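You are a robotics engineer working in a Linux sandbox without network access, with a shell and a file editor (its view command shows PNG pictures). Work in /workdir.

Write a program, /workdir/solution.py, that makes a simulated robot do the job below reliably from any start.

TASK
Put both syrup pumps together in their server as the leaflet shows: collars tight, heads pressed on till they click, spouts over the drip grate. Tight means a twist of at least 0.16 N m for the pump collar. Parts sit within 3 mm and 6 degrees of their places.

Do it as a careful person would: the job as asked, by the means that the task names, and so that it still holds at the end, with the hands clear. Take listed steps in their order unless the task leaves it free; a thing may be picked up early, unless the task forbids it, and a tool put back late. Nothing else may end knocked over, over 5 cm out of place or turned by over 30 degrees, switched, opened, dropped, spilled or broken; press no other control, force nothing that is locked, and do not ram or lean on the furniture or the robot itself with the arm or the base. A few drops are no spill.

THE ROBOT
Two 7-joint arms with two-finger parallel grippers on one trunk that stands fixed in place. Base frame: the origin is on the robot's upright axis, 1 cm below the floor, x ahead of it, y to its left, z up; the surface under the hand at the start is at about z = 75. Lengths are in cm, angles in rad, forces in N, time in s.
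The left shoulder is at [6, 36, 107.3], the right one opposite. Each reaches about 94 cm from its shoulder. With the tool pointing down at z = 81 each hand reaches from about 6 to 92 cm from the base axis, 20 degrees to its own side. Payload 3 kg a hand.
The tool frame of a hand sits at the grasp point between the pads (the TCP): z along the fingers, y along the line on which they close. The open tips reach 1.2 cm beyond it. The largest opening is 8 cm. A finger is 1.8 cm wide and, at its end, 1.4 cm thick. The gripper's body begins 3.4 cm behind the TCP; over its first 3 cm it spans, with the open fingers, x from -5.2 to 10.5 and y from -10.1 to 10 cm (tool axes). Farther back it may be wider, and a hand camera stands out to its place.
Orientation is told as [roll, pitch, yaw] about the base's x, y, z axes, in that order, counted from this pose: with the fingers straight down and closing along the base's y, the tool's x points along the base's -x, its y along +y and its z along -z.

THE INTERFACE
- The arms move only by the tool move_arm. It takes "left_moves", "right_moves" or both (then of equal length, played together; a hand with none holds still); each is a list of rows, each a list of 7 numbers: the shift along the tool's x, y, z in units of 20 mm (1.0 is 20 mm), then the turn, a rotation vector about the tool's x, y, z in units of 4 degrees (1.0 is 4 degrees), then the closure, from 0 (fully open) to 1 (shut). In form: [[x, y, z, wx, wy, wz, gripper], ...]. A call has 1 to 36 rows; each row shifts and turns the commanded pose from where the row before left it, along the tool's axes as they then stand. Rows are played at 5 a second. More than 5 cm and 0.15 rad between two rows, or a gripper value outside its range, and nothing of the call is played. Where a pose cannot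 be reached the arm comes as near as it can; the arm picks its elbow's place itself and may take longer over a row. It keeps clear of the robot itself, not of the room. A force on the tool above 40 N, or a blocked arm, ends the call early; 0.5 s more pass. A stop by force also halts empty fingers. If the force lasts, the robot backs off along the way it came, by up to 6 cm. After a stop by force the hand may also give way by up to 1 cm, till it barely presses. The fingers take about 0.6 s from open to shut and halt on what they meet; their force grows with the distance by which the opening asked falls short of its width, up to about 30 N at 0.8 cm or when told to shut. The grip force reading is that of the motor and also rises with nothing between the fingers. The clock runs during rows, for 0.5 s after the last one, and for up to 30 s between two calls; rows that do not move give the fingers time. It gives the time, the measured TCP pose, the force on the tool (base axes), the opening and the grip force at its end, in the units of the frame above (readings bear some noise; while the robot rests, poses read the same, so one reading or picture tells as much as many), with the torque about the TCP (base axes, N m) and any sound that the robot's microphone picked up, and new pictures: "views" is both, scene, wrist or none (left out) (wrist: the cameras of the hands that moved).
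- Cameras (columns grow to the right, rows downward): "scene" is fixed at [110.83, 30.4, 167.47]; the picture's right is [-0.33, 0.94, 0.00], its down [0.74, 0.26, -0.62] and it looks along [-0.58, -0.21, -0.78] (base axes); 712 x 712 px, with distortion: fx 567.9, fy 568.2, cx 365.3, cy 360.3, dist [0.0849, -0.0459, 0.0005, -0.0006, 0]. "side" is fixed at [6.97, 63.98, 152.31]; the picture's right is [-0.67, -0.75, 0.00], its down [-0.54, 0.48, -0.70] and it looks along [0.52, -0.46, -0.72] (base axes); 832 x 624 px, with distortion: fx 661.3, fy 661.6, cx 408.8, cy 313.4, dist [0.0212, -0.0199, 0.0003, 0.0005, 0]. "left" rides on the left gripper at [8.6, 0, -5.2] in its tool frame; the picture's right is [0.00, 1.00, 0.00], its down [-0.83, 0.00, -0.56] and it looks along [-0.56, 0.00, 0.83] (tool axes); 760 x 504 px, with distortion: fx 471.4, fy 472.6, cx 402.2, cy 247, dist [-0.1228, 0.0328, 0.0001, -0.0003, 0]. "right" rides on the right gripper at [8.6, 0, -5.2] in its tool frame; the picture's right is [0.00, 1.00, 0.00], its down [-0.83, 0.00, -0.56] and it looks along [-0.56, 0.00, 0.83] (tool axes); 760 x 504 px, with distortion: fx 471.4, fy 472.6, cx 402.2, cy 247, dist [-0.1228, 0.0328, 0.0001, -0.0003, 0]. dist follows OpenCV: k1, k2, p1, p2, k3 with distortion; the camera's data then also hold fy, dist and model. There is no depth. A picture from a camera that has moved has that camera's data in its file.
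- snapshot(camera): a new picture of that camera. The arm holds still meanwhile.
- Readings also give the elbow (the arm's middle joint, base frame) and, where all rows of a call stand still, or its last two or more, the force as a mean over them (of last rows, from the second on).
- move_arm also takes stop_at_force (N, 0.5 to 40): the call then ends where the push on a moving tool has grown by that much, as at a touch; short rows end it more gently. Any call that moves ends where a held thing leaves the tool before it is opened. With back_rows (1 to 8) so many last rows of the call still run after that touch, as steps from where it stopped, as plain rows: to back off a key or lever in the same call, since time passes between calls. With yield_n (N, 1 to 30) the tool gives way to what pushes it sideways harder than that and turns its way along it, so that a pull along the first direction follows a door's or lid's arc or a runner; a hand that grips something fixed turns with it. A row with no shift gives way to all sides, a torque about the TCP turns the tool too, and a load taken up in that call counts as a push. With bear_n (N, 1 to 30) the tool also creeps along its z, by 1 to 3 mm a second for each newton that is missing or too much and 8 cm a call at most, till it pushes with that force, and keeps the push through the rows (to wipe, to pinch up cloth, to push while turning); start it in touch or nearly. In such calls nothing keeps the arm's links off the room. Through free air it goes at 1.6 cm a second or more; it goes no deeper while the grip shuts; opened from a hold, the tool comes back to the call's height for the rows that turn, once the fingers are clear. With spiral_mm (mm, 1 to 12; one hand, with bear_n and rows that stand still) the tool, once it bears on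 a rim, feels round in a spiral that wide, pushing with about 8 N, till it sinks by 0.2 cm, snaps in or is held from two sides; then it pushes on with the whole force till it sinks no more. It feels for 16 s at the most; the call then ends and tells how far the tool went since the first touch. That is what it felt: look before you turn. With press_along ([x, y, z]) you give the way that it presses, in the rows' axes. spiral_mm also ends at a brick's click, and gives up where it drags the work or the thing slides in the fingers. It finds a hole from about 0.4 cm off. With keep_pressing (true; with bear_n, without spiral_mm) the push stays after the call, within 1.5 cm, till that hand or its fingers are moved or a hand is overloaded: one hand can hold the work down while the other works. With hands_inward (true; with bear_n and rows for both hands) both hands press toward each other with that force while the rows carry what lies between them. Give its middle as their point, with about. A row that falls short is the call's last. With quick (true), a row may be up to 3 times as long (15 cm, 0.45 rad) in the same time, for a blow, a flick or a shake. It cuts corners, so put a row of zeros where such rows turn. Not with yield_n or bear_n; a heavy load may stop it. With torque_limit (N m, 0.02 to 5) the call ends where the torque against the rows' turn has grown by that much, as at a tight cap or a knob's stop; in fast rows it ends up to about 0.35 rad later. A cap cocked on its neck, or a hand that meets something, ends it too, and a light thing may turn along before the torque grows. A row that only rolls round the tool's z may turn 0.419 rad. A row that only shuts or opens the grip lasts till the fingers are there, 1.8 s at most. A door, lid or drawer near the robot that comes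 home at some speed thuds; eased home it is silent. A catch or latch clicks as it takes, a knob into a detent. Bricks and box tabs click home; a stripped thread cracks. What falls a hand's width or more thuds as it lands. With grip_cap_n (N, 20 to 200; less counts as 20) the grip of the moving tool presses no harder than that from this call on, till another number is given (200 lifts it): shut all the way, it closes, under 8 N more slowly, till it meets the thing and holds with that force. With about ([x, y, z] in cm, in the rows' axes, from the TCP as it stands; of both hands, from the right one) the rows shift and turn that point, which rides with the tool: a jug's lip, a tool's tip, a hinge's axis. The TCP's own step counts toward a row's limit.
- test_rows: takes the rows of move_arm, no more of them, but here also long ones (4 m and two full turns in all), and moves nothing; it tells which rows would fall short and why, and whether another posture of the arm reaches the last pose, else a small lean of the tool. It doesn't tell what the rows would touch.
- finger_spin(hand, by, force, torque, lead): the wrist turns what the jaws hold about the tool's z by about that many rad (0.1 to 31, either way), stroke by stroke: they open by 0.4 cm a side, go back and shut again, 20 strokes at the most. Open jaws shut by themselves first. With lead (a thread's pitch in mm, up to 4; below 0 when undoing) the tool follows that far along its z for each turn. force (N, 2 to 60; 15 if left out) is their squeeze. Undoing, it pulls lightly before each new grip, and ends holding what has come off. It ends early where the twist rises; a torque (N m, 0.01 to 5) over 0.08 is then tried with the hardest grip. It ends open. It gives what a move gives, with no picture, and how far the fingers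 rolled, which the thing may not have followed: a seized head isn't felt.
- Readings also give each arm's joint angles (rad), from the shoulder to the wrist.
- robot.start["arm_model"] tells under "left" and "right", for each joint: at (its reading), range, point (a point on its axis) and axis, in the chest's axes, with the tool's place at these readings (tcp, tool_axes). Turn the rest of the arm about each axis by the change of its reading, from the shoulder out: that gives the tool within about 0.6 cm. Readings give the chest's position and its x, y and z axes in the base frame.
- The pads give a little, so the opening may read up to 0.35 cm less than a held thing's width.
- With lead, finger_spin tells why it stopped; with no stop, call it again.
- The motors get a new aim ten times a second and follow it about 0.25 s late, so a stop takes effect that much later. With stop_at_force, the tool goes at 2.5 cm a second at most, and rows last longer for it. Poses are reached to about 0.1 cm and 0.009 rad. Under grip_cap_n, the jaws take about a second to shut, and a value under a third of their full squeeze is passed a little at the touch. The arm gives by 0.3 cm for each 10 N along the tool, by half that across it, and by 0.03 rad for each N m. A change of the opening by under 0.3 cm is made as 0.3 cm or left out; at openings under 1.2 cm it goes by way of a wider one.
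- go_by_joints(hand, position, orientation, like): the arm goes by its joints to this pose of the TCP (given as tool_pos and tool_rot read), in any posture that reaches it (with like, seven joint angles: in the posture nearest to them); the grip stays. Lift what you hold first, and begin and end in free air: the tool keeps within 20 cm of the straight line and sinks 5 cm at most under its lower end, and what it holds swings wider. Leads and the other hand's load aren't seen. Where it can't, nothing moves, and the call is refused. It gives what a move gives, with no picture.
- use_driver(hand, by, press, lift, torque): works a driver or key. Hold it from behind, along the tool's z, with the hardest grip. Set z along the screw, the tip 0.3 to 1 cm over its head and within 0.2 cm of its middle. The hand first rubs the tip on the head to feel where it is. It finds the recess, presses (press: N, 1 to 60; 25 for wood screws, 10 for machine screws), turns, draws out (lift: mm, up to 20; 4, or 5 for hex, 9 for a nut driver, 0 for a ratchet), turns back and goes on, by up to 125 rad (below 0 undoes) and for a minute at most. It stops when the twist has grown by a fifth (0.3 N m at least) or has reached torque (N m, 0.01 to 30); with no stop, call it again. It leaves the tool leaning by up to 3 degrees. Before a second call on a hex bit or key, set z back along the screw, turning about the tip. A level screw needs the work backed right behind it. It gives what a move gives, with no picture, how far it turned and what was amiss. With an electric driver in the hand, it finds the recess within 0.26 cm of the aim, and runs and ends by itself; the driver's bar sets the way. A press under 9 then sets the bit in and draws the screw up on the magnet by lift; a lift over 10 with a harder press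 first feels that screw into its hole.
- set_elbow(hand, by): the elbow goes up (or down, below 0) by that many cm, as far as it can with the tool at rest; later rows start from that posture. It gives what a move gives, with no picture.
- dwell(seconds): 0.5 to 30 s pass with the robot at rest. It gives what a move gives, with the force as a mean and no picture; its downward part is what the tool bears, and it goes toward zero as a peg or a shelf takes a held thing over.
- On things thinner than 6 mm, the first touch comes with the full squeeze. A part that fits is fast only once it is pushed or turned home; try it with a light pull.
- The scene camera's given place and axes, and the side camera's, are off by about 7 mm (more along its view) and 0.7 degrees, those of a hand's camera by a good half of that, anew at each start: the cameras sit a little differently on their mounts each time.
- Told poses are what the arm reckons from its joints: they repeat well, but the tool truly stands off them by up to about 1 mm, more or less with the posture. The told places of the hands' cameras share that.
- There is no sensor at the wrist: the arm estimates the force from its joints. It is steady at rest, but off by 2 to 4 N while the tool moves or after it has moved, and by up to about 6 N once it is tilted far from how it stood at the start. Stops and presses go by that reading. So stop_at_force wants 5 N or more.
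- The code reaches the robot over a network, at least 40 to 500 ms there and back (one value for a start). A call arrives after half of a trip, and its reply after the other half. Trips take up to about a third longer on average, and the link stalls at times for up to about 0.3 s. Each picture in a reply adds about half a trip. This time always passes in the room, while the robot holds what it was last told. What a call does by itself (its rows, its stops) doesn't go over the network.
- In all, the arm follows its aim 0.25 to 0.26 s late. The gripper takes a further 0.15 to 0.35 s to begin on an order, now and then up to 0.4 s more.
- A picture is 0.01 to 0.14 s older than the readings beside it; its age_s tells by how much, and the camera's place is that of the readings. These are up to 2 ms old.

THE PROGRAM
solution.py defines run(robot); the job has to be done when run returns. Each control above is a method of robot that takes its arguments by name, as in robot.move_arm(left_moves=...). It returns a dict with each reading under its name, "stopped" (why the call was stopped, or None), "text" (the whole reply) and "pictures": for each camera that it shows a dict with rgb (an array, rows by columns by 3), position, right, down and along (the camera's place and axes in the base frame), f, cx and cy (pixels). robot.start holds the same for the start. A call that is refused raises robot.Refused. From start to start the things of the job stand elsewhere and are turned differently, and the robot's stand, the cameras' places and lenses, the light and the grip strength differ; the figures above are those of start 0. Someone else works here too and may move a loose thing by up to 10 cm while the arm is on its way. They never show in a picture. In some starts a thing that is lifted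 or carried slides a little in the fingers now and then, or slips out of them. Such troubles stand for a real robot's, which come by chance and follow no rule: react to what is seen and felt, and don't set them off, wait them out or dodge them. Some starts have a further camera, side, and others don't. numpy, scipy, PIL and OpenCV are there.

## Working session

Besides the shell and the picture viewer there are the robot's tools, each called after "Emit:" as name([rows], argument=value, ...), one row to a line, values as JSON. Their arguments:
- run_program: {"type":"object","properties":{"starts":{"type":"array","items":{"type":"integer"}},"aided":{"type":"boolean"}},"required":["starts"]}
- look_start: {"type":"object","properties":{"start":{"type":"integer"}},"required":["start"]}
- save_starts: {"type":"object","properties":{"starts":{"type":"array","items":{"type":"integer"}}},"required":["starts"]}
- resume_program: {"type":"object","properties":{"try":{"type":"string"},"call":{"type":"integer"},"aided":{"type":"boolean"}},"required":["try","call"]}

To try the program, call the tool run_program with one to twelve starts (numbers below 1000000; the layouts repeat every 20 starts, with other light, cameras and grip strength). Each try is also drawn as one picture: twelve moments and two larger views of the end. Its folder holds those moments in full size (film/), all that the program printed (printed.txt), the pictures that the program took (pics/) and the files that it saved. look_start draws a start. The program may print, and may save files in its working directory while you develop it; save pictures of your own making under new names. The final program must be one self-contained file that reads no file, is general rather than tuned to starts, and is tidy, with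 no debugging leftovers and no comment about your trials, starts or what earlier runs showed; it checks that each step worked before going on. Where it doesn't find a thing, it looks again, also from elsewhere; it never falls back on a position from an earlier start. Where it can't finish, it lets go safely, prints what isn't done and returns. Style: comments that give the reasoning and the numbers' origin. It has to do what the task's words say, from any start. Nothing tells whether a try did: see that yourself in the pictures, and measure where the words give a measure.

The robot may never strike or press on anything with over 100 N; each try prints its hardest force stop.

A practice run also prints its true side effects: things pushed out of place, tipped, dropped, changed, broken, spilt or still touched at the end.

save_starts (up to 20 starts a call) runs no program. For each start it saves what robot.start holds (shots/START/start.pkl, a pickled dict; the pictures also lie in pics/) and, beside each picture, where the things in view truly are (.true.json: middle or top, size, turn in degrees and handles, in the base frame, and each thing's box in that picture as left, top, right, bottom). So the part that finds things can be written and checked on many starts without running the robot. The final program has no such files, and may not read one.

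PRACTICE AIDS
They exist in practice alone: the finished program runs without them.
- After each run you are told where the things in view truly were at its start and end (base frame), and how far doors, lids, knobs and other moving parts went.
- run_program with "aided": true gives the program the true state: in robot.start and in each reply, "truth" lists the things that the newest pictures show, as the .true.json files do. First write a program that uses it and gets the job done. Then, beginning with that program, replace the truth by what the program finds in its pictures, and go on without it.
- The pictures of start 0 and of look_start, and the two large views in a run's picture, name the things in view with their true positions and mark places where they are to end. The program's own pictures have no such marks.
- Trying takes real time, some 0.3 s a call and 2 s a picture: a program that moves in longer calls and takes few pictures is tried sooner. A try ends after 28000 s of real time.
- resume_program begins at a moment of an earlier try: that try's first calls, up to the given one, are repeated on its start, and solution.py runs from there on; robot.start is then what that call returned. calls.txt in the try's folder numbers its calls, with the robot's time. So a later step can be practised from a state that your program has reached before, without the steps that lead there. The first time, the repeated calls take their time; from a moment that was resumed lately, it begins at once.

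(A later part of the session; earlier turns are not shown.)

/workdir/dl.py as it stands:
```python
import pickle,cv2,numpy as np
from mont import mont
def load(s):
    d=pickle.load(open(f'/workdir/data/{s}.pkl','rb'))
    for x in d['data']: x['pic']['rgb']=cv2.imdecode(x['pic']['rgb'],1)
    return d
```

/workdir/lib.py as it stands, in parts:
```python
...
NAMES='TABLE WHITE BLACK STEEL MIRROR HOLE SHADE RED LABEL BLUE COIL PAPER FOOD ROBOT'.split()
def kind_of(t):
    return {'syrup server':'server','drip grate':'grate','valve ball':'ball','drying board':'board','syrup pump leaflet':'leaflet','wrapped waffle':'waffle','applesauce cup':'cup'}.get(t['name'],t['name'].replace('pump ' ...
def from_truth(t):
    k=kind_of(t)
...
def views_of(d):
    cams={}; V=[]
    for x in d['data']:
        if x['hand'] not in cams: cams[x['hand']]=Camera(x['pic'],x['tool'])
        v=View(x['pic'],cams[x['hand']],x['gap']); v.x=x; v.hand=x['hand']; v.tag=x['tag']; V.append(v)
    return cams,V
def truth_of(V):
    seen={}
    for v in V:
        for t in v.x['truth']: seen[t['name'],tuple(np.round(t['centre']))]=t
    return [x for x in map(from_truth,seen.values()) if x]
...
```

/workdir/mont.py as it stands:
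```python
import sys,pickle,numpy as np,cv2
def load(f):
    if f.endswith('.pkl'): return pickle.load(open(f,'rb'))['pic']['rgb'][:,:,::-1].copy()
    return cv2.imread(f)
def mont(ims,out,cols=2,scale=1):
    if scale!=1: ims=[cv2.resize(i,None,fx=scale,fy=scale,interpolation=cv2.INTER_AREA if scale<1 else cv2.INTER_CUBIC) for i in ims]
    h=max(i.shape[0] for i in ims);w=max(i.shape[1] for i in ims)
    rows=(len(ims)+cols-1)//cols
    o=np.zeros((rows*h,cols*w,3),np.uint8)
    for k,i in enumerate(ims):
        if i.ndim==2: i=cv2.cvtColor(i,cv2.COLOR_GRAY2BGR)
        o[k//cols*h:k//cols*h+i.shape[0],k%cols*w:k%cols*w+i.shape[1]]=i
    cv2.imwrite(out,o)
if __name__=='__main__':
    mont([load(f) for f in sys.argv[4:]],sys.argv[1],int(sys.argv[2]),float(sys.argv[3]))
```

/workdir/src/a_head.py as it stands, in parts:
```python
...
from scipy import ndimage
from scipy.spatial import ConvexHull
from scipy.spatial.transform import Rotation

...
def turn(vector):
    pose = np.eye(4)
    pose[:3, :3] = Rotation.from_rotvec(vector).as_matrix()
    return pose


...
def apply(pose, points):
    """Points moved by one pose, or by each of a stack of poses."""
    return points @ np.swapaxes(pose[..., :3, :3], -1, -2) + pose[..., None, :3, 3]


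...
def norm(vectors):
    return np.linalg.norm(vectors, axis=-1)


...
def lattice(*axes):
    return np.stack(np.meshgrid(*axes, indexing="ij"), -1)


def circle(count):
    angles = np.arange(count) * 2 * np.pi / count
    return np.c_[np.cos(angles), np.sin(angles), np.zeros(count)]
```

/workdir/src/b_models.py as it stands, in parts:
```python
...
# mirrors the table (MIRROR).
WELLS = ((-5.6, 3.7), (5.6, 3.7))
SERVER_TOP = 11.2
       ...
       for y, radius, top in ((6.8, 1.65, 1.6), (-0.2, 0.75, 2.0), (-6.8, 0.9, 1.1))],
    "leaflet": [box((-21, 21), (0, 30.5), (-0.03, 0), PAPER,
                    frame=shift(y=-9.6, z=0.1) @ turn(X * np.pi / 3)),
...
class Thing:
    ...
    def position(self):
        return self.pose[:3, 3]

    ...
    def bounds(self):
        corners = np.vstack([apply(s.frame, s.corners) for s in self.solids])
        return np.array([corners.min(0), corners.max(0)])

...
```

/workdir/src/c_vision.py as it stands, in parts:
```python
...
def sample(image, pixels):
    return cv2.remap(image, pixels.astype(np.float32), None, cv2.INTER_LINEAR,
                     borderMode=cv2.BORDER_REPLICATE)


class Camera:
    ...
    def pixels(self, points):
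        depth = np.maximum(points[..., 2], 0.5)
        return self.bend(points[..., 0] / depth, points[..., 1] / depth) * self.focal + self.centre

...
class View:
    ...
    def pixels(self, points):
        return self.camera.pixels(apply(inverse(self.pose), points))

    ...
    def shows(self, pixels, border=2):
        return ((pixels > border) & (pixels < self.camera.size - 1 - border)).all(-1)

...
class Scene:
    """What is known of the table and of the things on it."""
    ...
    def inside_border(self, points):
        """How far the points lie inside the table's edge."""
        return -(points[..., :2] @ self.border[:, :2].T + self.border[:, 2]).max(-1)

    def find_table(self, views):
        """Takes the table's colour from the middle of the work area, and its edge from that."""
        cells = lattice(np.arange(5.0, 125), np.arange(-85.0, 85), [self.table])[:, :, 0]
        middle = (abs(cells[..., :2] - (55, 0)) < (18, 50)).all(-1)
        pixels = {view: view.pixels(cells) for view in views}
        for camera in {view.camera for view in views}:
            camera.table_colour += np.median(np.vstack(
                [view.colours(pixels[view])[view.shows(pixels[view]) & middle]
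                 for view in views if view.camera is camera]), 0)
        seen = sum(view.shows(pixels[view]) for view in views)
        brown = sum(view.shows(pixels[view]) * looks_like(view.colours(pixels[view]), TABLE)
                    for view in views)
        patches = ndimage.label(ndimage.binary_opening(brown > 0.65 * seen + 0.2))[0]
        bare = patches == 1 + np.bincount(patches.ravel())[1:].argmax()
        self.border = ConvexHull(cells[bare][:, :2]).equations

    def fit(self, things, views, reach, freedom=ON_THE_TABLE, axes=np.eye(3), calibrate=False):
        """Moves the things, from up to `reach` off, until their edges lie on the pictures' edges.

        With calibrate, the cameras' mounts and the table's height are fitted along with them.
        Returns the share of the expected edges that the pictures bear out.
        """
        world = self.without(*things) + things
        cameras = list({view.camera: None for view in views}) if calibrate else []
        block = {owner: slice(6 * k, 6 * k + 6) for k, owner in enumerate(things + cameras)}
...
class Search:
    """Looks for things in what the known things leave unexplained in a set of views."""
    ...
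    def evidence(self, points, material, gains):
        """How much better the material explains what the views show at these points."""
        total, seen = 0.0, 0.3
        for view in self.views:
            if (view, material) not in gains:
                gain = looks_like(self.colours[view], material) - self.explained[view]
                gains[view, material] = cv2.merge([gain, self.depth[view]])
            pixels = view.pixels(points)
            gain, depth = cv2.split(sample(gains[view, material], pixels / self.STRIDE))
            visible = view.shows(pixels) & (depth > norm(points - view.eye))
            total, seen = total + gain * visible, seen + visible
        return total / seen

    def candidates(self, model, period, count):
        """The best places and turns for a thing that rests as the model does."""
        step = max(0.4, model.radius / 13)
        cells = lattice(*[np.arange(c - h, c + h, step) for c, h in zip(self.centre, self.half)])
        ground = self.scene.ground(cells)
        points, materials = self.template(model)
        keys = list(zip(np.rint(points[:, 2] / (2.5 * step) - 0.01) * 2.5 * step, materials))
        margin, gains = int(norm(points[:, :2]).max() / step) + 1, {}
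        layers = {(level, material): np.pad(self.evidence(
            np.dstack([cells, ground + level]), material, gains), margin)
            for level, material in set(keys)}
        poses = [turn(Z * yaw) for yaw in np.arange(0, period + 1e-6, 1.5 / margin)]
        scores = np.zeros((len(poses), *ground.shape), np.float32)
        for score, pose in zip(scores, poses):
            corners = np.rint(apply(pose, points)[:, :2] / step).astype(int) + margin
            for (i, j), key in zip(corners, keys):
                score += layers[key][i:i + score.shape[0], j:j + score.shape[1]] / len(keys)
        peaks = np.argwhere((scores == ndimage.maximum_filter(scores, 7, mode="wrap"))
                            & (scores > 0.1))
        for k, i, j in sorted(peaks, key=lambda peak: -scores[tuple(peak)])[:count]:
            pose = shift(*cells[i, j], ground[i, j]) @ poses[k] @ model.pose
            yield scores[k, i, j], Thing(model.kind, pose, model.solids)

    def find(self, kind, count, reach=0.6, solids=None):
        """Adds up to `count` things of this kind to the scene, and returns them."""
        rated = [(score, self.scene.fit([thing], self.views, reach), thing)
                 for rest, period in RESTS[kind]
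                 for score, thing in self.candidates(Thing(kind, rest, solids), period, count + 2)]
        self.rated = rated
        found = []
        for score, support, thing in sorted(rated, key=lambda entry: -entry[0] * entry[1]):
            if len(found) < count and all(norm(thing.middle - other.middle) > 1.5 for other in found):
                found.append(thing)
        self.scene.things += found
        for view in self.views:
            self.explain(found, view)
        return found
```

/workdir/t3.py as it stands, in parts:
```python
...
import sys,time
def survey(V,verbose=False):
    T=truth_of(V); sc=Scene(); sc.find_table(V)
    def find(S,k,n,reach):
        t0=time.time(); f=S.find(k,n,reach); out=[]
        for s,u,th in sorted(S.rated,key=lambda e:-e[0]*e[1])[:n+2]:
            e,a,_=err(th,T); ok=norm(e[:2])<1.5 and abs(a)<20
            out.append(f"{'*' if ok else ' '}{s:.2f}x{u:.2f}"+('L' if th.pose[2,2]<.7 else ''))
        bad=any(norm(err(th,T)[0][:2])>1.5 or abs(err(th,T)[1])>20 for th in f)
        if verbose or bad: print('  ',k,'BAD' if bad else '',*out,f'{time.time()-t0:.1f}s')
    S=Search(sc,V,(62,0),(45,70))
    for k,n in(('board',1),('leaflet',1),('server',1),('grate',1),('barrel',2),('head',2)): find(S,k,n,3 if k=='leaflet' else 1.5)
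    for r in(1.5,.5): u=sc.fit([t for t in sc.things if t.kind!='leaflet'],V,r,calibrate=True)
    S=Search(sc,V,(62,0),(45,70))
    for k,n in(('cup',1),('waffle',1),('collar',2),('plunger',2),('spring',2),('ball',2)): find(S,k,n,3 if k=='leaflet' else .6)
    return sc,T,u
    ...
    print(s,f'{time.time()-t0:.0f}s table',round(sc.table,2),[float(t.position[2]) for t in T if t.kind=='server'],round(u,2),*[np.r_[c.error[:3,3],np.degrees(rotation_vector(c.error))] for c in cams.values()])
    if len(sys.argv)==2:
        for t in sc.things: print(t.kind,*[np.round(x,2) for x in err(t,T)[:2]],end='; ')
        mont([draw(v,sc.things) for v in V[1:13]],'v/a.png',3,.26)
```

View /workdir/v/a.png

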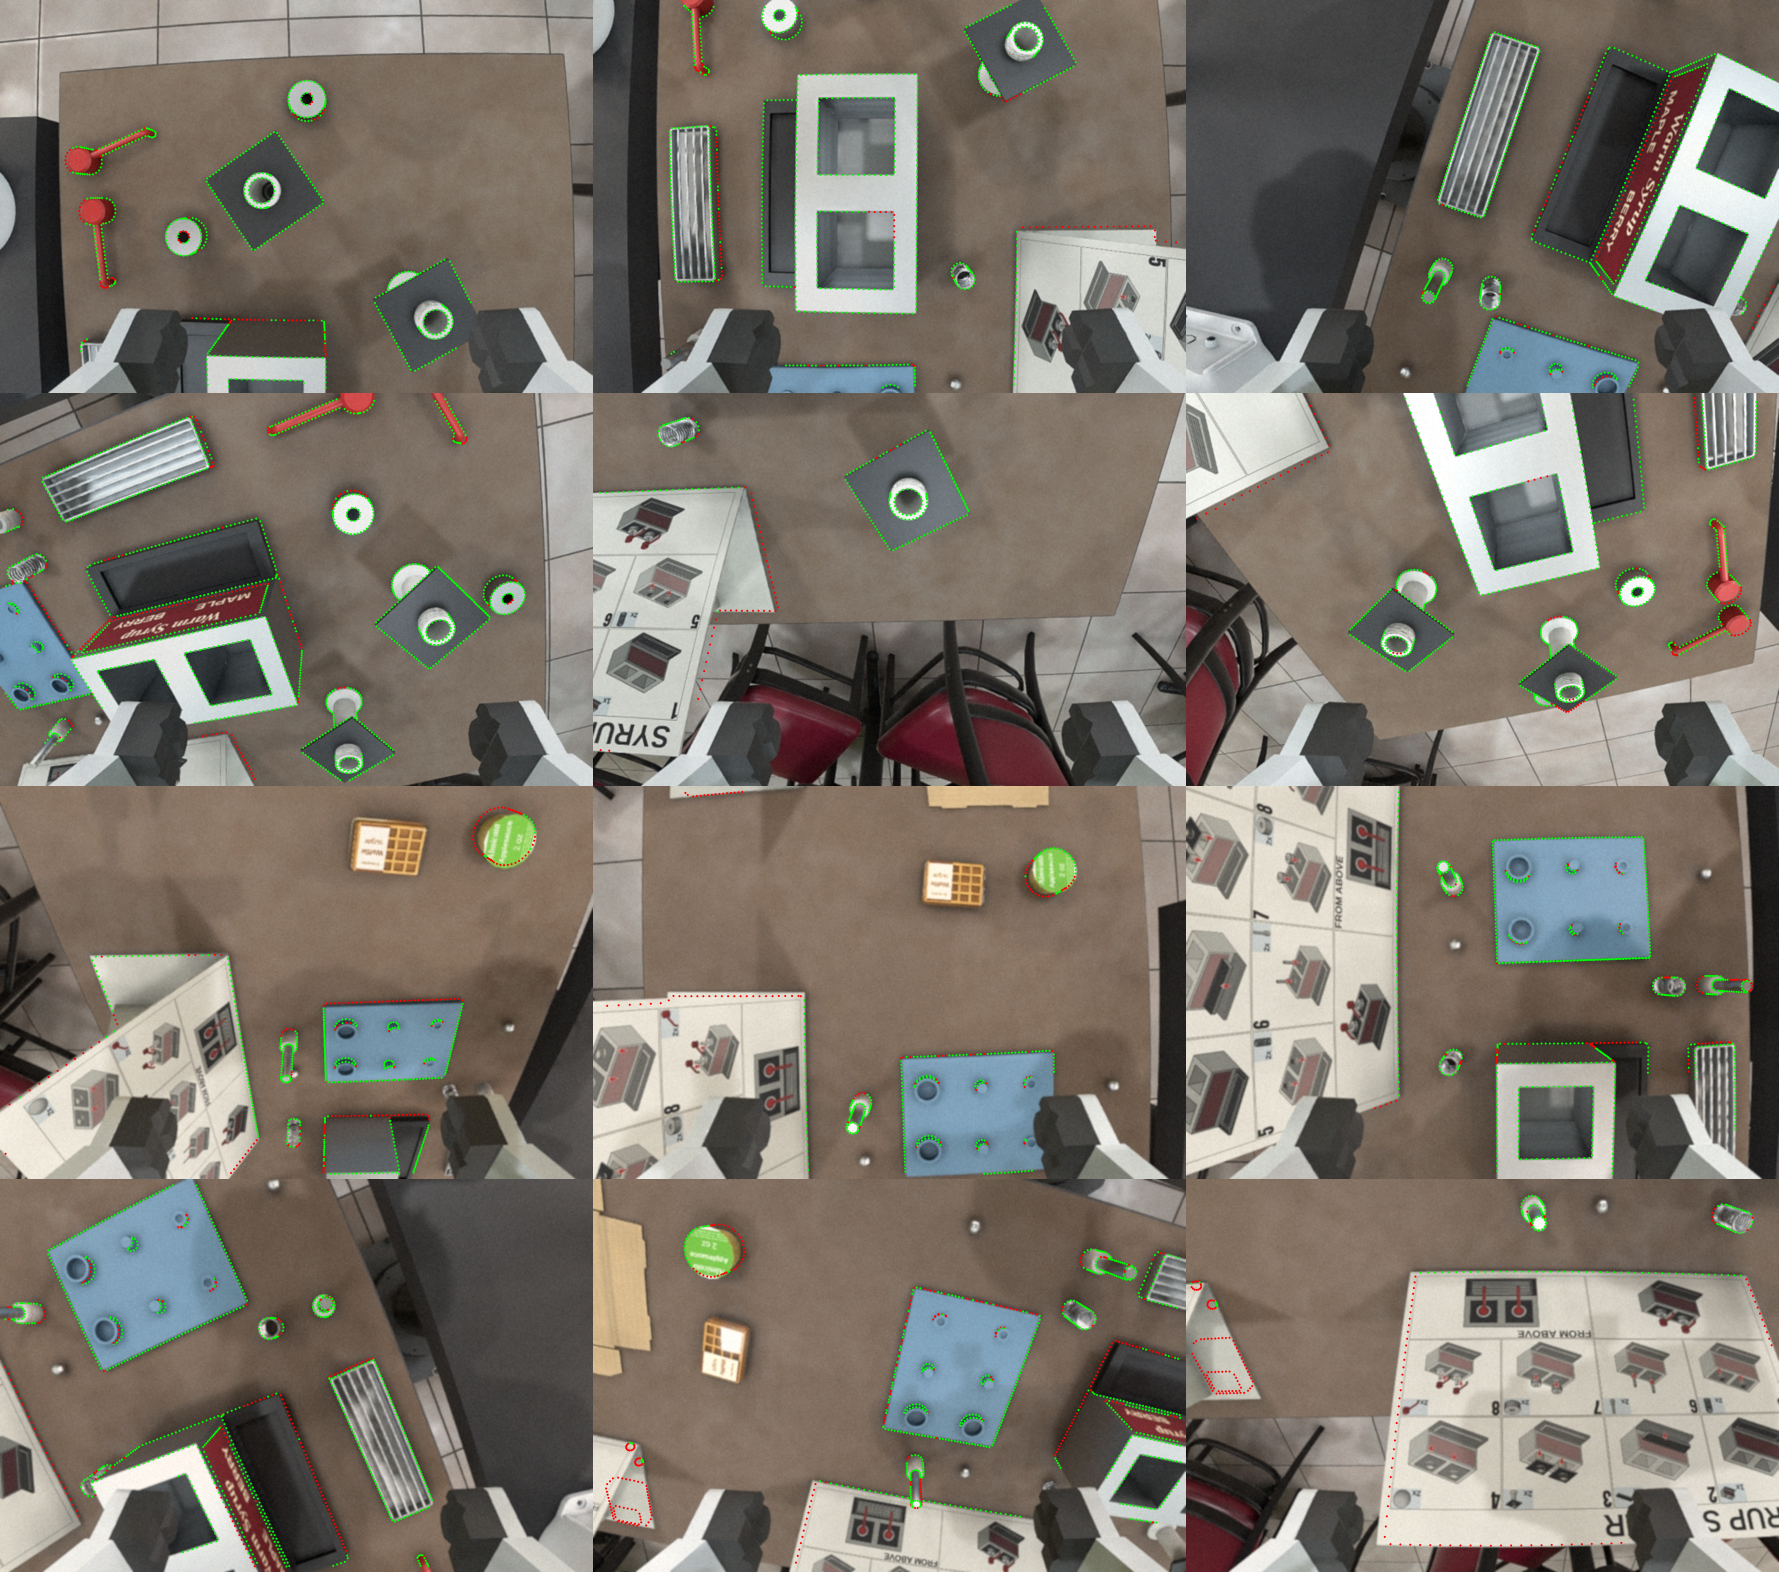

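```bash
cd /workdir && python3 - <<'E'
s=open('src/c_vision.py').read()
s=s.replace('''        peaks = np.argwhere((scores''','''        # A thing stands out from its surroundings; a spot on something larger does not.
        scores -= 1.5 * ndimage.uniform_filter(scores.clip(0), (1, 4 * margin + 1, 4 * margin + 1))
        peaks = np.argwhere((scores''').replace("(scores > 0.1))","(scores > 0.03))")
open('src/c_vision.py','w').write(s)
s=open('src/b_models.py').read()
s=s.replace("(-21, 21)","(-21.6, 21.6)")
open('src/b_models.py','w').write(s)
s=open('t3.py').read()
s=s.replace("    S=Search(sc,V,(62,0),(45,70))\n    for k,n in(('cup',1)","    sc.things=[]; S=Search(sc,V,(62,-10),(45,80))\n    for k,n in(('board',1),('server',1),('leaflet',1),('leaflet',1),('grate',1),('barrel',2),('head',2),('cup',1)").replace("(('board',1),('leaflet',1),('server',1),('grate',1),('barrel',2),('head',2))","(('board',1),('server',1),('leaflet',1),('grate',1),('barrel',2))").replace("3 if k=='leaflet' else .6","3 if k=='leaflet' else 1.2 if k in('server','board','grate') else .6")
s=s.replace("        if verbose or bad:","        R=sorted(S.rated,key=lambda e:-e[0]*e[1]); ST.append((k,reach,[(s,u,th in f,min([norm(th.middle-o.middle) for o in f])) for s,u,th in R]))\n        if verbose or (bad and not(k=='board' and reach==1.5)):").replace("def survey","ST=[]\ndef survey")
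s=s.replace("    if len(sys.argv)==2:\n","    pickle.dump(dict(ST=ST[:],table=sc.table,border=sc.border,things=[(t.kind,t.pose) for t in sc.things],cams={h:(c.error,c.table_colour) for h,c in cams.items()}),open(f'data/sv{s}.pkl','wb')); ST.clear()\n    if len(sys.argv)==2:\n")
open('t3.py','w').write(s)
s=open('lib.py').read()
s=s.replace("def kind_of(t):\n","def kind_of(t):\n    if 'leaflet' in t['name']: return 'leaflet'\n")
open('lib.py','w').write(s)
E
cat > par.sh <<'E'
#!/bin/bash
export OMP_NUM_THREADS=1 OPENBLAS_NUM_THREADS=1
python3 $1 0 1 2 3 4 5 6 7 8 9 > /tmp/a.txt 2>&1 &
python3 $1 10 11 12 13 14 15 16 17 18 19 > /tmp/b.txt 2>&1; wait; cat /tmp/a.txt /tmp/b.txt
E
chmod +x par.sh; time ./par.sh t3.py; python3 -c "
from dl import *
import collections
print({(t['name'],tuple(t.get('size',()))) for s in (2,4,6,13) for t in load(s)['truth'] if 'box' not in t['name']})"
```

```text
   leaflet BAD  0.04x0.63  0.08x0.25  0.06x0.08 0.2s
0 20s table 74.87 [74.9] 0.68 [ 0.07  0.04 -0.49  0.12 -0.43  0.26] [ 0.01  0.21 -0.09  0.01 -0.04 -0.4 ]
   leaflet BAD  0.14x0.58  0.07x0.81  0.11x0.09 0.2s
1 22s table 74.34 [74.4] 0.67 [ 0.16  0.04  0.22 -0.31  0.07 -0.25] [ 0.26  0.03 -0.18  0.33  0.08  0.02]
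   leaflet BAD  0.07x0.53  0.12x0.26  0.05x0.12 0.2s
2 18s table 73.87 [74.0] 0.71 [-0.31 -0.04  0.22  0.42  0.33 -0.3 ] [ 0.21 -0.42 -0.77 -0.54 -0.09  0.  ]
3 19s table 73.37 [73.5] 0.67 [ 0.34  0.42 -0.05  0.5  -0.16  0.07] [ 0.22  0.19  0.08 -0.09 -0.08  0.27]
   leaflet BAD  0.24x0.31  0.22x0.04  0.13x0.03 0.4s
   leaflet BAD  0.24x0.58  0.18x0.06  0.12x0.03 0.4s
   leaflet BAD  0.04x0.10  0.04x0.09  0.03x0.09 0.2s
4 19s table 74.6 [74.6] 0.68 [-0.1   0.1  -0.19 -0.03 -0.2  -0.16] [-0.09  0.56  0.46 -0.51  0.34 -0.23]
   leaflet BAD  0.03x0.06 0.3s
   grate BAD  0.40x0.14  0.12x0.31  0.20x0.07 0.4s
   plunger BAD  0.61x0.32L  0.53x0.26L  0.55x0.18L  0.27x0.34 3.3s
5 20s table 74.33 [74.5] 0.68 [ 0.09  0.05 -0.41 -0.06 -0.07  0.11] [ 0.29  0.29  0.47 -0.09 -0.21  0.12]
   leaflet BAD  0.08x0.72  0.11x0.41 0.2s
6 20s table 73.35 [73.5] 0.69 [-0.13  0.29 -0.03 -0.38 -0.08  0.03] [-0.18 -0.03 -0.54  0.27 -0.16  0.25]
   barrel BAD *0.55x0.33  0.38x0.15L  0.39x0.13L  0.42x0.11L 1.8s
   leaflet BAD  0.05x0.80  0.11x0.22  0.08x0.05 0.2s
7 22s table 73.96 [74.1] 0.66 [ 0.56  0.29  0.1   0.11 -0.26  0.16] [-0.09 -0.17 -0.24 -0.34 -0.19  0.29]
   leaflet BAD  0.16x0.06  0.06x0.04 0.3s
   ball BAD *0.65x0.39  0.24x0.06  0.39x0.03  0.28x0.03 0.4s
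8 22s table 73.03 [73.1] 0.7 [ 0.09 -0.13 -0.54  0.5  -0.33  0.04] [ 0.2  -0.03  0.65 -0.12  0.22  0.08]
   leaflet BAD  0.35x0.25  0.26x0.14  0.29x0.04 0.4s
   leaflet BAD  0.34x0.45  0.29x0.04  0.15x0.02 0.4s
   leaflet BAD  0.04x0.27  0.06x0.09 0.2s
9 22s table 73.95 [73.9] 0.65 [-0.24  0.04  0.29  0.46 -0.02  0.31] [ 0.03  0.61 -0.17  0.16  0.32  0.25]
   leaflet BAD  0.06x0.77  0.11x0.34  0.10x0.09 0.2s
10 22s table 73.52 [73.6] 0.7 [-0.24  0.15  0.18  0.08  0.01  0.  ] [ 0.54 -0.02 -0.31 -0.24  0.3  -0.48]
   leaflet BAD  0.11x0.32  0.11x0.04  0.06x0.04 0.4s
   barrel BAD *0.13x0.29  0.20x0.12L  0.13x0.09L *0.04x0.25 1.6s
   leaflet BAD  0.03x0.38  0.13x0.06  0.05x0.03 0.4s
   leaflet BAD  0.03x0.44  0.04x0.08  0.03x0.06 0.3s
   collar BAD *0.74x0.73  0.47x0.11  0.30x0.13  0.30x0.14 1.0s
11 22s table 74.85 [74.9] 0.61 [ 0.19  0.08 -0.9   0.52  0.09 -0.54] [-0.04  0.49  0.27  0.49  0.26  0.08]
   leaflet BAD  0.05x0.73  0.06x0.48  0.05x0.09 0.2s
12 20s table 74.84 [74.9] 0.69 [ 0.36  0.07 -0.02  0.16  0.1   0.19] [ 0.47  0.57  0.04 -0.04  0.25 -0.3 ]
   leaflet BAD  0.13x0.49  0.07x0.85  0.11x0.10 0.2s
13 20s table 74.48 [74.6] 0.73 [-0.29  0.08  0.43  0.59 -0.75  0.23] [ 0.23 -0.15 -0.32  0.19 -0.19  0.51]
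   grate BAD  0.52x0.21  0.45x0.14  0.39x0.12 0.4s
   barrel BAD  0.24x0.12L  0.24x0.03L  0.16x0.04L  0.21x0.03L 1.4s
   leaflet BAD  0.03x0.32  0.03x0.17  0.04x0.04 0.2s
   grate BAD  0.52x0.28  0.47x0.16  0.31x0.10 0.5s
   barrel BAD  0.16x0.05L  0.17x0.04L  0.16x0.04L  0.09x0.04L 1.7s
   collar BAD  0.51x0.20  0.11x0.09  0.07x0.09 0.7s
   plunger BAD *0.43x0.71  0.51x0.21L  0.51x0.20L  0.33x0.25 3.5s
   spring BAD *0.52x0.66  0.09x0.48L  0.28x0.15L  0.16x0.15L 1.6s
14 19s table 74.48 [74.8] 0.55 [ 0.02 -0.22  0.07 -0.14  0.28 -0.33] [-0.35  0.22  0.76  0.47  0.25 -0.21]
   leaflet BAD  0.08x0.62  0.06x0.78  0.11x0.17 0.2s
   ball BAD *0.36x0.61  0.33x0.18  0.34x0.17  0.37x0.14 0.4s
15 19s table 74.68 [74.7] 0.64 [-0.22 -0.47 -0.88  0.36 -0.56 -0.08] [ 0.17  0.13 -0.35 -0.15  0.3  -0.1 ]
   plunger BAD  0.63x0.56L *0.46x0.71 *0.43x0.70  0.60x0.27L 3.7s
16 20s table 74.64 [74.7] 0.69 [-0.03  0.23 -0.08  0.5  -0.22 -0.1 ] [-0.    0.2   0.82 -0.06 -0.03 -0.07]
   leaflet BAD  0.05x0.63 0.2s
17 22s table 73.56 [73.6] 0.72 [ 0.08  0.08 -0.14  0.02  0.46 -0.32] [ 0.06 -0.05  0.26 -0.12  0.2  -0.45]
   leaflet BAD  0.11x0.09  0.09x0.04  0.17x0.02 0.3s
   leaflet BAD  0.10x0.26  0.12x0.05  0.17x0.03 0.3s
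   head BAD *0.77x0.67  0.27x0.39  0.25x0.31  0.27x0.18 1.8s
18 21s table 74.39 [74.4] 0.69 [-0.13 -0.14  0.35  0.16 -0.06  0.01] [ 0.09  0.31  0.3   0.04  0.13 -0.22]
   leaflet BAD  0.07x0.76  0.14x0.32  0.03x0.30 0.2s
19 21s table 73.15 [73.2] 0.69 [-0.63  0.02  0.7   0.53 -0.2   0.13] [-0.14 -0.05 -0.02  0.13 -0.34 -0.1 ]
{('syrup pump leaflet', (42.0, 19.3, 26.5)), ('wrapped waffle', (8.2, 5.5, 2.2)), ('drip grate', (20.0, 5.6, 1.8)), ('pump collar', (4.6, 4.6, 2.2)), ('syrup server', (23.6, 19.4, 11.2)), ('applesauce cup', (5.6, 5.3, 3.4)), ('pump spring', (2.3, 2.2, 4.5)), ('pump plunger', (2.4, 2.4, 8.8)), ('valve ball', (1.6, 1.6, 1.6)), ('pump head', (3.4, 11.8, 2.8)), ('drying board', (16.0, 20.0, 2.0)), ('pump barrel', (8.8, 8.8, 11.6))}
real	3m29.392s
user	6m51.328s
sys	0m3.071s
```

```bash
cd /workdir && cat >> lib.py <<'E'
def restore(s):
    d=load(s); cams,V=views_of(d); r=pickle.load(open(f'/workdir/data/sv{s}.pkl','rb')); sc=Scene(); sc.table=r['table']; sc.border=r['border']; sc.things=[Thing(*t) for t in r['things']]
    for h,c in cams.items(): c.error,c.table_colour=r['cams'][h]
    return d,cams,V,sc
def topdown(sc,V,T=(),k=3):
    G=lattice(np.arange(120,5,-1/k),np.arange(80,-90,-1/k),[sc.table])[:,:,0]; A=[]
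    for v in V:
        p=v.pixels(G); a=sample(v.rgb,p).astype(np.float32); a[~v.shows(p)]=np.nan; A.append(a)
    import warnings; warnings.simplefilter('ignore')
    im=np.nan_to_num(np.nanmedian(A,0))[...,::-1].astype(np.uint8).copy()
    im[abs(sc.inside_border(G))<.2]=(0,255,255); f=lambda p:(int((80-p[1])*k),int((120-p[0])*k))
    for t in sc.things:
        P=apply(t.pose,lattice(*t.bounds.T).reshape(-1,3)); cv2.polylines(im,[cv2.convexHull(np.array([f(p) for p in P]))],True,(0,255,0))
    for t in T: cv2.circle(im,f(t.position),2,(255,0,255),-1)
    return im
E
cat > t4.py <<'E'
from lib import *
import sys
ims=[]
for s in map(int,sys.argv[1:]):
    d,cams,V,sc=restore(s); V=[v for v in V if v.tag=='survey']; ims.append(topdown(sc,V,truth_of(V),3.5)); cv2.putText(ims[-1],str(s),(5,25),0,1,(255,255,255),2)
mont(ims,'v/a.png',3,1)
E
python3 t4.py 4 5 8 9 11 14 15 16 18
```

```text
(no output)
```

View /workdir/v/a.png

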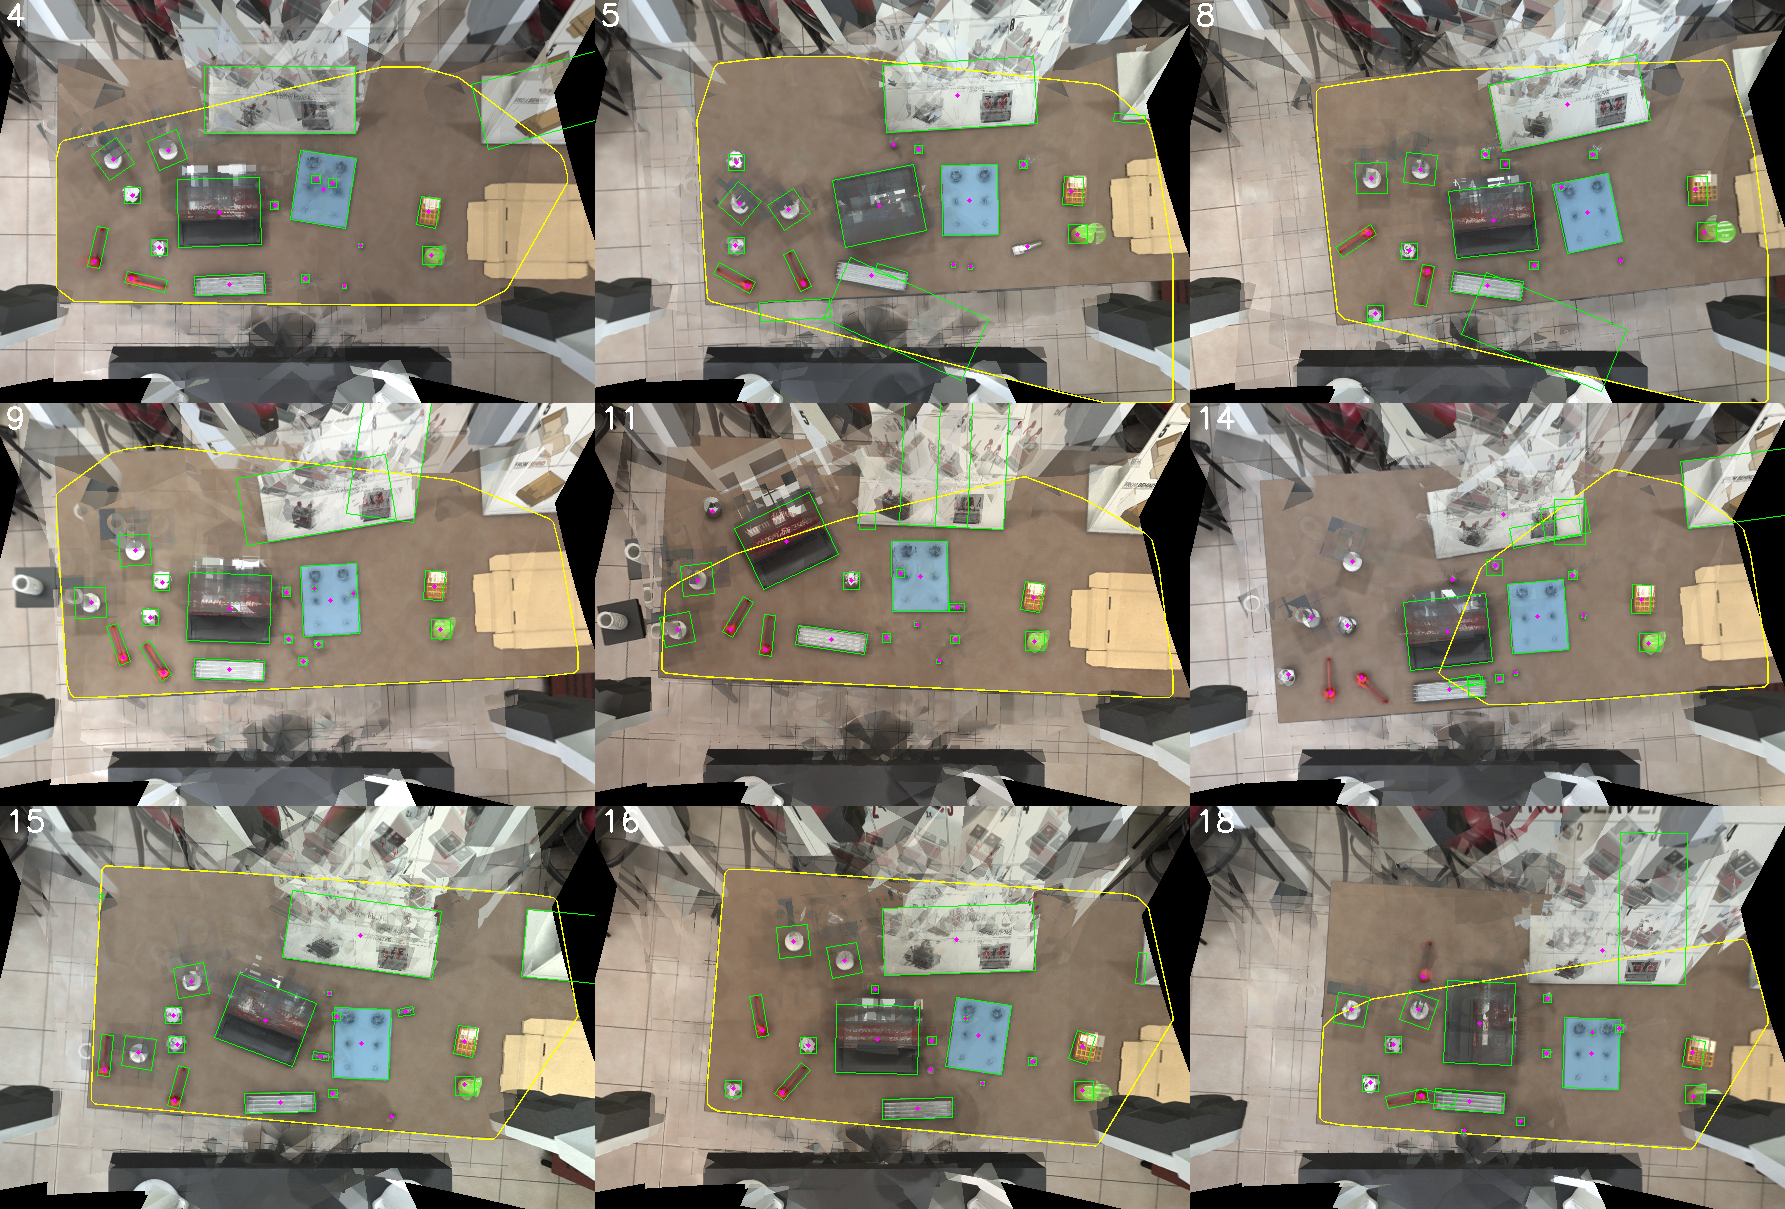

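```bash
cd /workdir && python3 - <<'E'
s=open('src/c_vision.py').read()
i=s.index("        patches = ndimage.label"); j=s.index("    def fit(self, things")
s=s[:i]+'''        evidence = ((brown - 0.4 * seen) / (seen + 0.5)).ravel()
        cells, best = cells.reshape(-1, 3), -np.inf
        for yaw in np.arange(-0.5, 0.5, 0.01):
            axes = turn(Z * yaw)[:2, :2]
            ahead, left = np.rint(cells[:, :2] @ axes).astype(int).T + 200
            near = np.convolve(np.bincount(ahead, evidence), np.ones(TABLE_DEPTH), "valid").argmax()
            band = (ahead >= near) & (ahead < near + TABLE_DEPTH)
            sums = np.bincount(left[band], evidence[band]).cumsum()
            if sums.max() > best:
                best = sums.max()
                self.border = np.array([[*-axes[:, 0], near - 200],
                                        [*axes[:, 0], 200 - near - TABLE_DEPTH],
                                        [*axes[:, 1], 200 - sums.argmax()]])

'''+s[j:]
s=s.replace("total, seen = 0.0, 0.3","total, seen = 0.0, 0.7").replace("period, count + 2)","period, count + 4)")
open('src/c_vision.py','w').write(s)
s=open('src/a_head.py').read()
s=s.replace("from scipy.spatial import ConvexHull\n","")
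open('src/a_head.py','w').write(s)
s=open('src/b_models.py').read()
s=s.replace("(-21.6, 21.6)","(-21, 21)").replace("WELLS = (","TABLE_DEPTH = 70\nWELLS = (")
open('src/b_models.py','w').write(s)
s=open('t3.py').read()
s=s.replace("('leaflet',1),('leaflet',1),('grate',1)","('leaflet',2),('grate',1)").replace("        t0=time.time(); f=S","        S.centre,S.half=((85,-25),(30,85)) if k=='leaflet' else ((60,2),(42,68))\n        t0=time.time(); f=S")
s=s.replace("        R=sorted(","        if k=='leaflet': bad=max(u for s,u,th in S.rated if th.position[1]>-50)<.5 and n==2\n        R=sorted(")
open('t3.py','w').write(s)
E
time ./par.sh t3.py | cut -c1-110; cat > t5.py <<'E'
import pickle,collections,numpy as np
np.set_printoptions(precision=2,suppress=True,linewidth=200)
A=collections.defaultdict(list);B=collections.defaultdict(list)
for s in range(20):
    for n,(k,r,L) in enumerate(pickle.load(open(f'data/sv{s}.pkl','rb'))['ST']):
        for sc,u,f,d in L:
            if f: A[n>4,k].append((u,sc,s))
            elif d>1.5: B[n>4,k].append((u,sc,s))
f=lambda L:' '.join(f'{u:.2f}/{sc:.2f}({s})' for u,sc,s in L)
for k in A: print(k,'taken',f(sorted(A[k])[:4]),'med',np.median(A[k],0)[:2],'| others',f(sorted(B[k])[-3:]))
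E
python3 t5.py
```

```text
0 20s table 74.87 [74.9] 0.68 [ 0.07  0.04 -0.49  0.12 -0.43  0.26] [ 0.01  0.21 -0.09  0.01 -0.04 -0.4 ]
1 22s table 74.34 [74.4] 0.67 [ 0.16  0.04  0.22 -0.31  0.07 -0.26] [ 0.26  0.03 -0.18  0.33  0.08  0.02]
2 19s table 73.87 [74.0] 0.71 [-0.31 -0.04  0.22  0.42  0.33 -0.3 ] [ 0.21 -0.42 -0.77 -0.54 -0.09  0.  ]
3 24s table 73.37 [73.5] 0.67 [ 0.34  0.42 -0.05  0.5  -0.16  0.07] [ 0.22  0.19  0.08 -0.09 -0.08  0.27]
4 22s table 74.6 [74.6] 0.68 [-0.1   0.1  -0.19 -0.03 -0.2  -0.16] [-0.09  0.56  0.46 -0.51  0.34 -0.23]
   plunger BAD  0.54x0.15L  0.27x0.29  0.54x0.14L  0.50x0.12L 3.4s
   spring BAD  0.30x0.40L  0.17x0.31L  0.14x0.27  0.18x0.09L 1.4s
5 23s table 74.33 [74.5] 0.68 [ 0.09  0.05 -0.41 -0.06 -0.07  0.11] [ 0.29  0.29  0.47 -0.09 -0.21  0.12]
6 21s table 73.35 [73.5] 0.69 [-0.13  0.29 -0.03 -0.38 -0.08  0.03] [-0.18 -0.03 -0.54  0.27 -0.16  0.25]
7 21s table 73.98 [74.1] 0.68 [ 0.55  0.27  0.08  0.08 -0.25  0.14] [-0.09 -0.17 -0.26 -0.34 -0.19  0.29]
8 21s table 73.03 [73.1] 0.7 [ 0.09 -0.13 -0.54  0.5  -0.33  0.04] [ 0.2  -0.03  0.65 -0.12  0.22  0.08]
   ball BAD *0.36x0.55  0.24x0.35  0.22x0.23  0.24x0.14 0.4s
9 20s table 73.95 [73.9] 0.65 [-0.24  0.04  0.29  0.46 -0.02  0.31] [ 0.03  0.61 -0.17  0.16  0.32  0.25]
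10 23s table 73.52 [73.6] 0.7 [-0.24  0.15  0.18  0.08  0.01  0.  ] [ 0.54 -0.02 -0.31 -0.23  0.3  -0.48]
11 22s table 74.9 [74.9] 0.63 [ 0.16  0.04 -0.93  0.44  0.1  -0.52] [-0.07  0.48  0.23  0.46  0.3   0.09]
12 22s table 74.84 [74.9] 0.69 [ 0.36  0.07 -0.02  0.16  0.1   0.19] [ 0.47  0.57  0.04 -0.04  0.25 -0.3 ]
13 22s table 74.48 [74.6] 0.73 [-0.29  0.08  0.43  0.59 -0.75  0.23] [ 0.23 -0.15 -0.32  0.19 -0.19  0.51]
14 22s table 74.57 [74.8] 0.66 [ 0.02 -0.2  -0.   -0.16  0.26 -0.31] [-0.33  0.11  0.71  0.32  0.24 -0.2 ]
   ball BAD *0.43x0.59  0.22x0.18  0.21x0.17  0.16x0.21 0.4s
15 22s table 74.68 [74.7] 0.64 [-0.22 -0.47 -0.88  0.36 -0.56 -0.08] [ 0.17  0.13 -0.35 -0.16  0.3  -0.1 ]
16 20s table 74.64 [74.7] 0.69 [-0.03  0.23 -0.08  0.5  -0.22 -0.1 ] [-0.    0.2   0.82 -0.06 -0.03 -0.07]
17 20s table 73.56 [73.6] 0.72 [ 0.08  0.08 -0.14  0.03  0.46 -0.32] [ 0.06 -0.05  0.26 -0.12  0.2  -0.45]
   plunger BAD *0.18x0.65  0.32x0.28  0.32x0.27  0.56x0.15L 3.3s
   spring BAD *0.47x0.68  0.20x0.19L  0.22x0.12L  0.24x0.11L 1.5s
18 21s table 74.39 [74.4] 0.69 [-0.13 -0.14  0.35  0.16 -0.07  0.01] [ 0.09  0.31  0.3   0.04  0.13 -0.22]
19 20s table 73.15 [73.2] 0.68 [-0.63  0.02  0.7   0.53 -0.2   0.13] [-0.14 -0.05 -0.02  0.12 -0.33 -0.1 ]
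(False, 'board') taken 0.15/0.66(10) 0.21/0.71(4) 0.23/0.72(12) 0.25/0.74(19) med [0.29 0.74] | others 0.12/0.65(8) 0.17/0.61(7) 0.19/0.63(18)
(False, 'server') taken 0.14/0.41(6) 0.16/0.65(11) 0.17/0.60(12) 0.20/0.50(10) med [0.25 0.56] | others 0.21/0.40(11) 0.23/0.35(0) 0.30/0.39(4)
(False, 'leaflet') taken 0.17/0.57(10) 0.21/0.33(4) 0.22/0.34(9) 0.22/0.36(12) med [0.33 0.39] | others 0.58/0.03(8) 0.61/0.09(2) 0.75/0.04(17)
(False, 'grate') taken 0.26/0.66(19) 0.27/0.64(16) 0.27/0.74(11) 0.27/0.65(12) med [0.34 0.65] | others 0.26/0.05(12) 0.27/0.08(15) 0.37/0.04(16)
(False, 'barrel') taken 0.12/0.47(15) 0.20/0.35(6) 0.21/0.51(19) 0.21/0.52(13) med [0.31 0.52] | others 0.13/0.23(11) 0.13/0.04(9) 0.15/0.04(16)
(True, 'board') taken 0.51/0.65(0) 0.52/0.79(15) 0.53/0.70(1) 0.54/0.79(11) med [0.59 0.76] | others 0.21/0.62(19) 0.23/0.57(4) 0.25/0.60(7)
(True, 'server') taken 0.64/0.61(15) 0.64/0.63(3) 0.64/0.61(9) 0.65/0.60(14) med [0.68 0.57] | others 0.45/0.39(9) 0.47/0.39(4) 0.59/0.40(11)
(True, 'leaflet') taken 0.03/0.16(18) 0.10/0.09(5) 0.21/0.11(7) 0.23/0.04(17) med [0.66 0.19] | others 0.33/0.12(13) 0.37/0.05(10) 0.81/0.07(0)
(True, 'grate') taken 0.61/0.78(4) 0.62/0.71(14) 0.62/0.77(9) 0.63/0.71(8) med [0.68 0.7 ] | others 0.32/0.35(9) 0.33/0.06(6) 0.35/0.08(0)
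(True, 'barrel') taken 0.62/0.23(11) 0.66/0.42(19) 0.68/0.52(1) 0.71/0.47(11) med [0.79 0.58] | others 0.16/0.18(6) 0.16/0.17(7) 0.17/0.08(4)
(True, 'head') taken 0.64/0.68(10) 0.64/0.64(2) 0.65/0.73(19) 0.65/0.77(5) med [0.67 0.7 ] | others 0.39/0.29(8) 0.40/0.25(18) 0.54/0.32(18)
(True, 'cup') taken 0.18/0.35(18) 0.28/0.66(13) 0.28/0.59(17) 0.30/0.68(1) med [0.34 0.67] | others 0.19/0.47(7) 0.20/0.47(4) 0.21/0.07(11)
(True, 'waffle') taken 0.13/0.32(8) 0.15/0.32(18) 0.17/0.32(2) 0.18/0.41(17) med [0.2  0.43] | others 0.14/0.09(15) 0.14/0.25(8) 0.17/0.20(3)
(True, 'collar') taken 0.48/0.40(6) 0.63/0.49(6) 0.65/0.64(2) 0.65/0.71(9) med [0.74 0.7 ] | others 0.22/0.15(16) 0.23/0.34(3) 0.52/0.10(19)
(True, 'plunger') taken 0.15/0.54(5) 0.28/0.32(18) 0.29/0.27(5) 0.48/0.75(17) med [0.65 0.4 ] | others 0.33/0.38(1) 0.34/0.39(9) 0.53/0.09(5)
(True, 'spring') taken 0.12/0.22(18) 0.31/0.17(5) 0.38/0.52(7) 0.40/0.30(5) med [0.64 0.51] | others 0.38/0.11(14) 0.40/0.09(9) 0.52/0.04(19)
(True, 'ball') taken 0.18/0.22(15) 0.35/0.24(9) 0.37/0.50(18) 0.40/0.57(8) med [0.6  0.39] | others 0.25/0.18(11) 0.25/0.21(16) 0.27/0.27(13)
real	3m38.344s
user	7m9.283s
sys	0m2.559s
```

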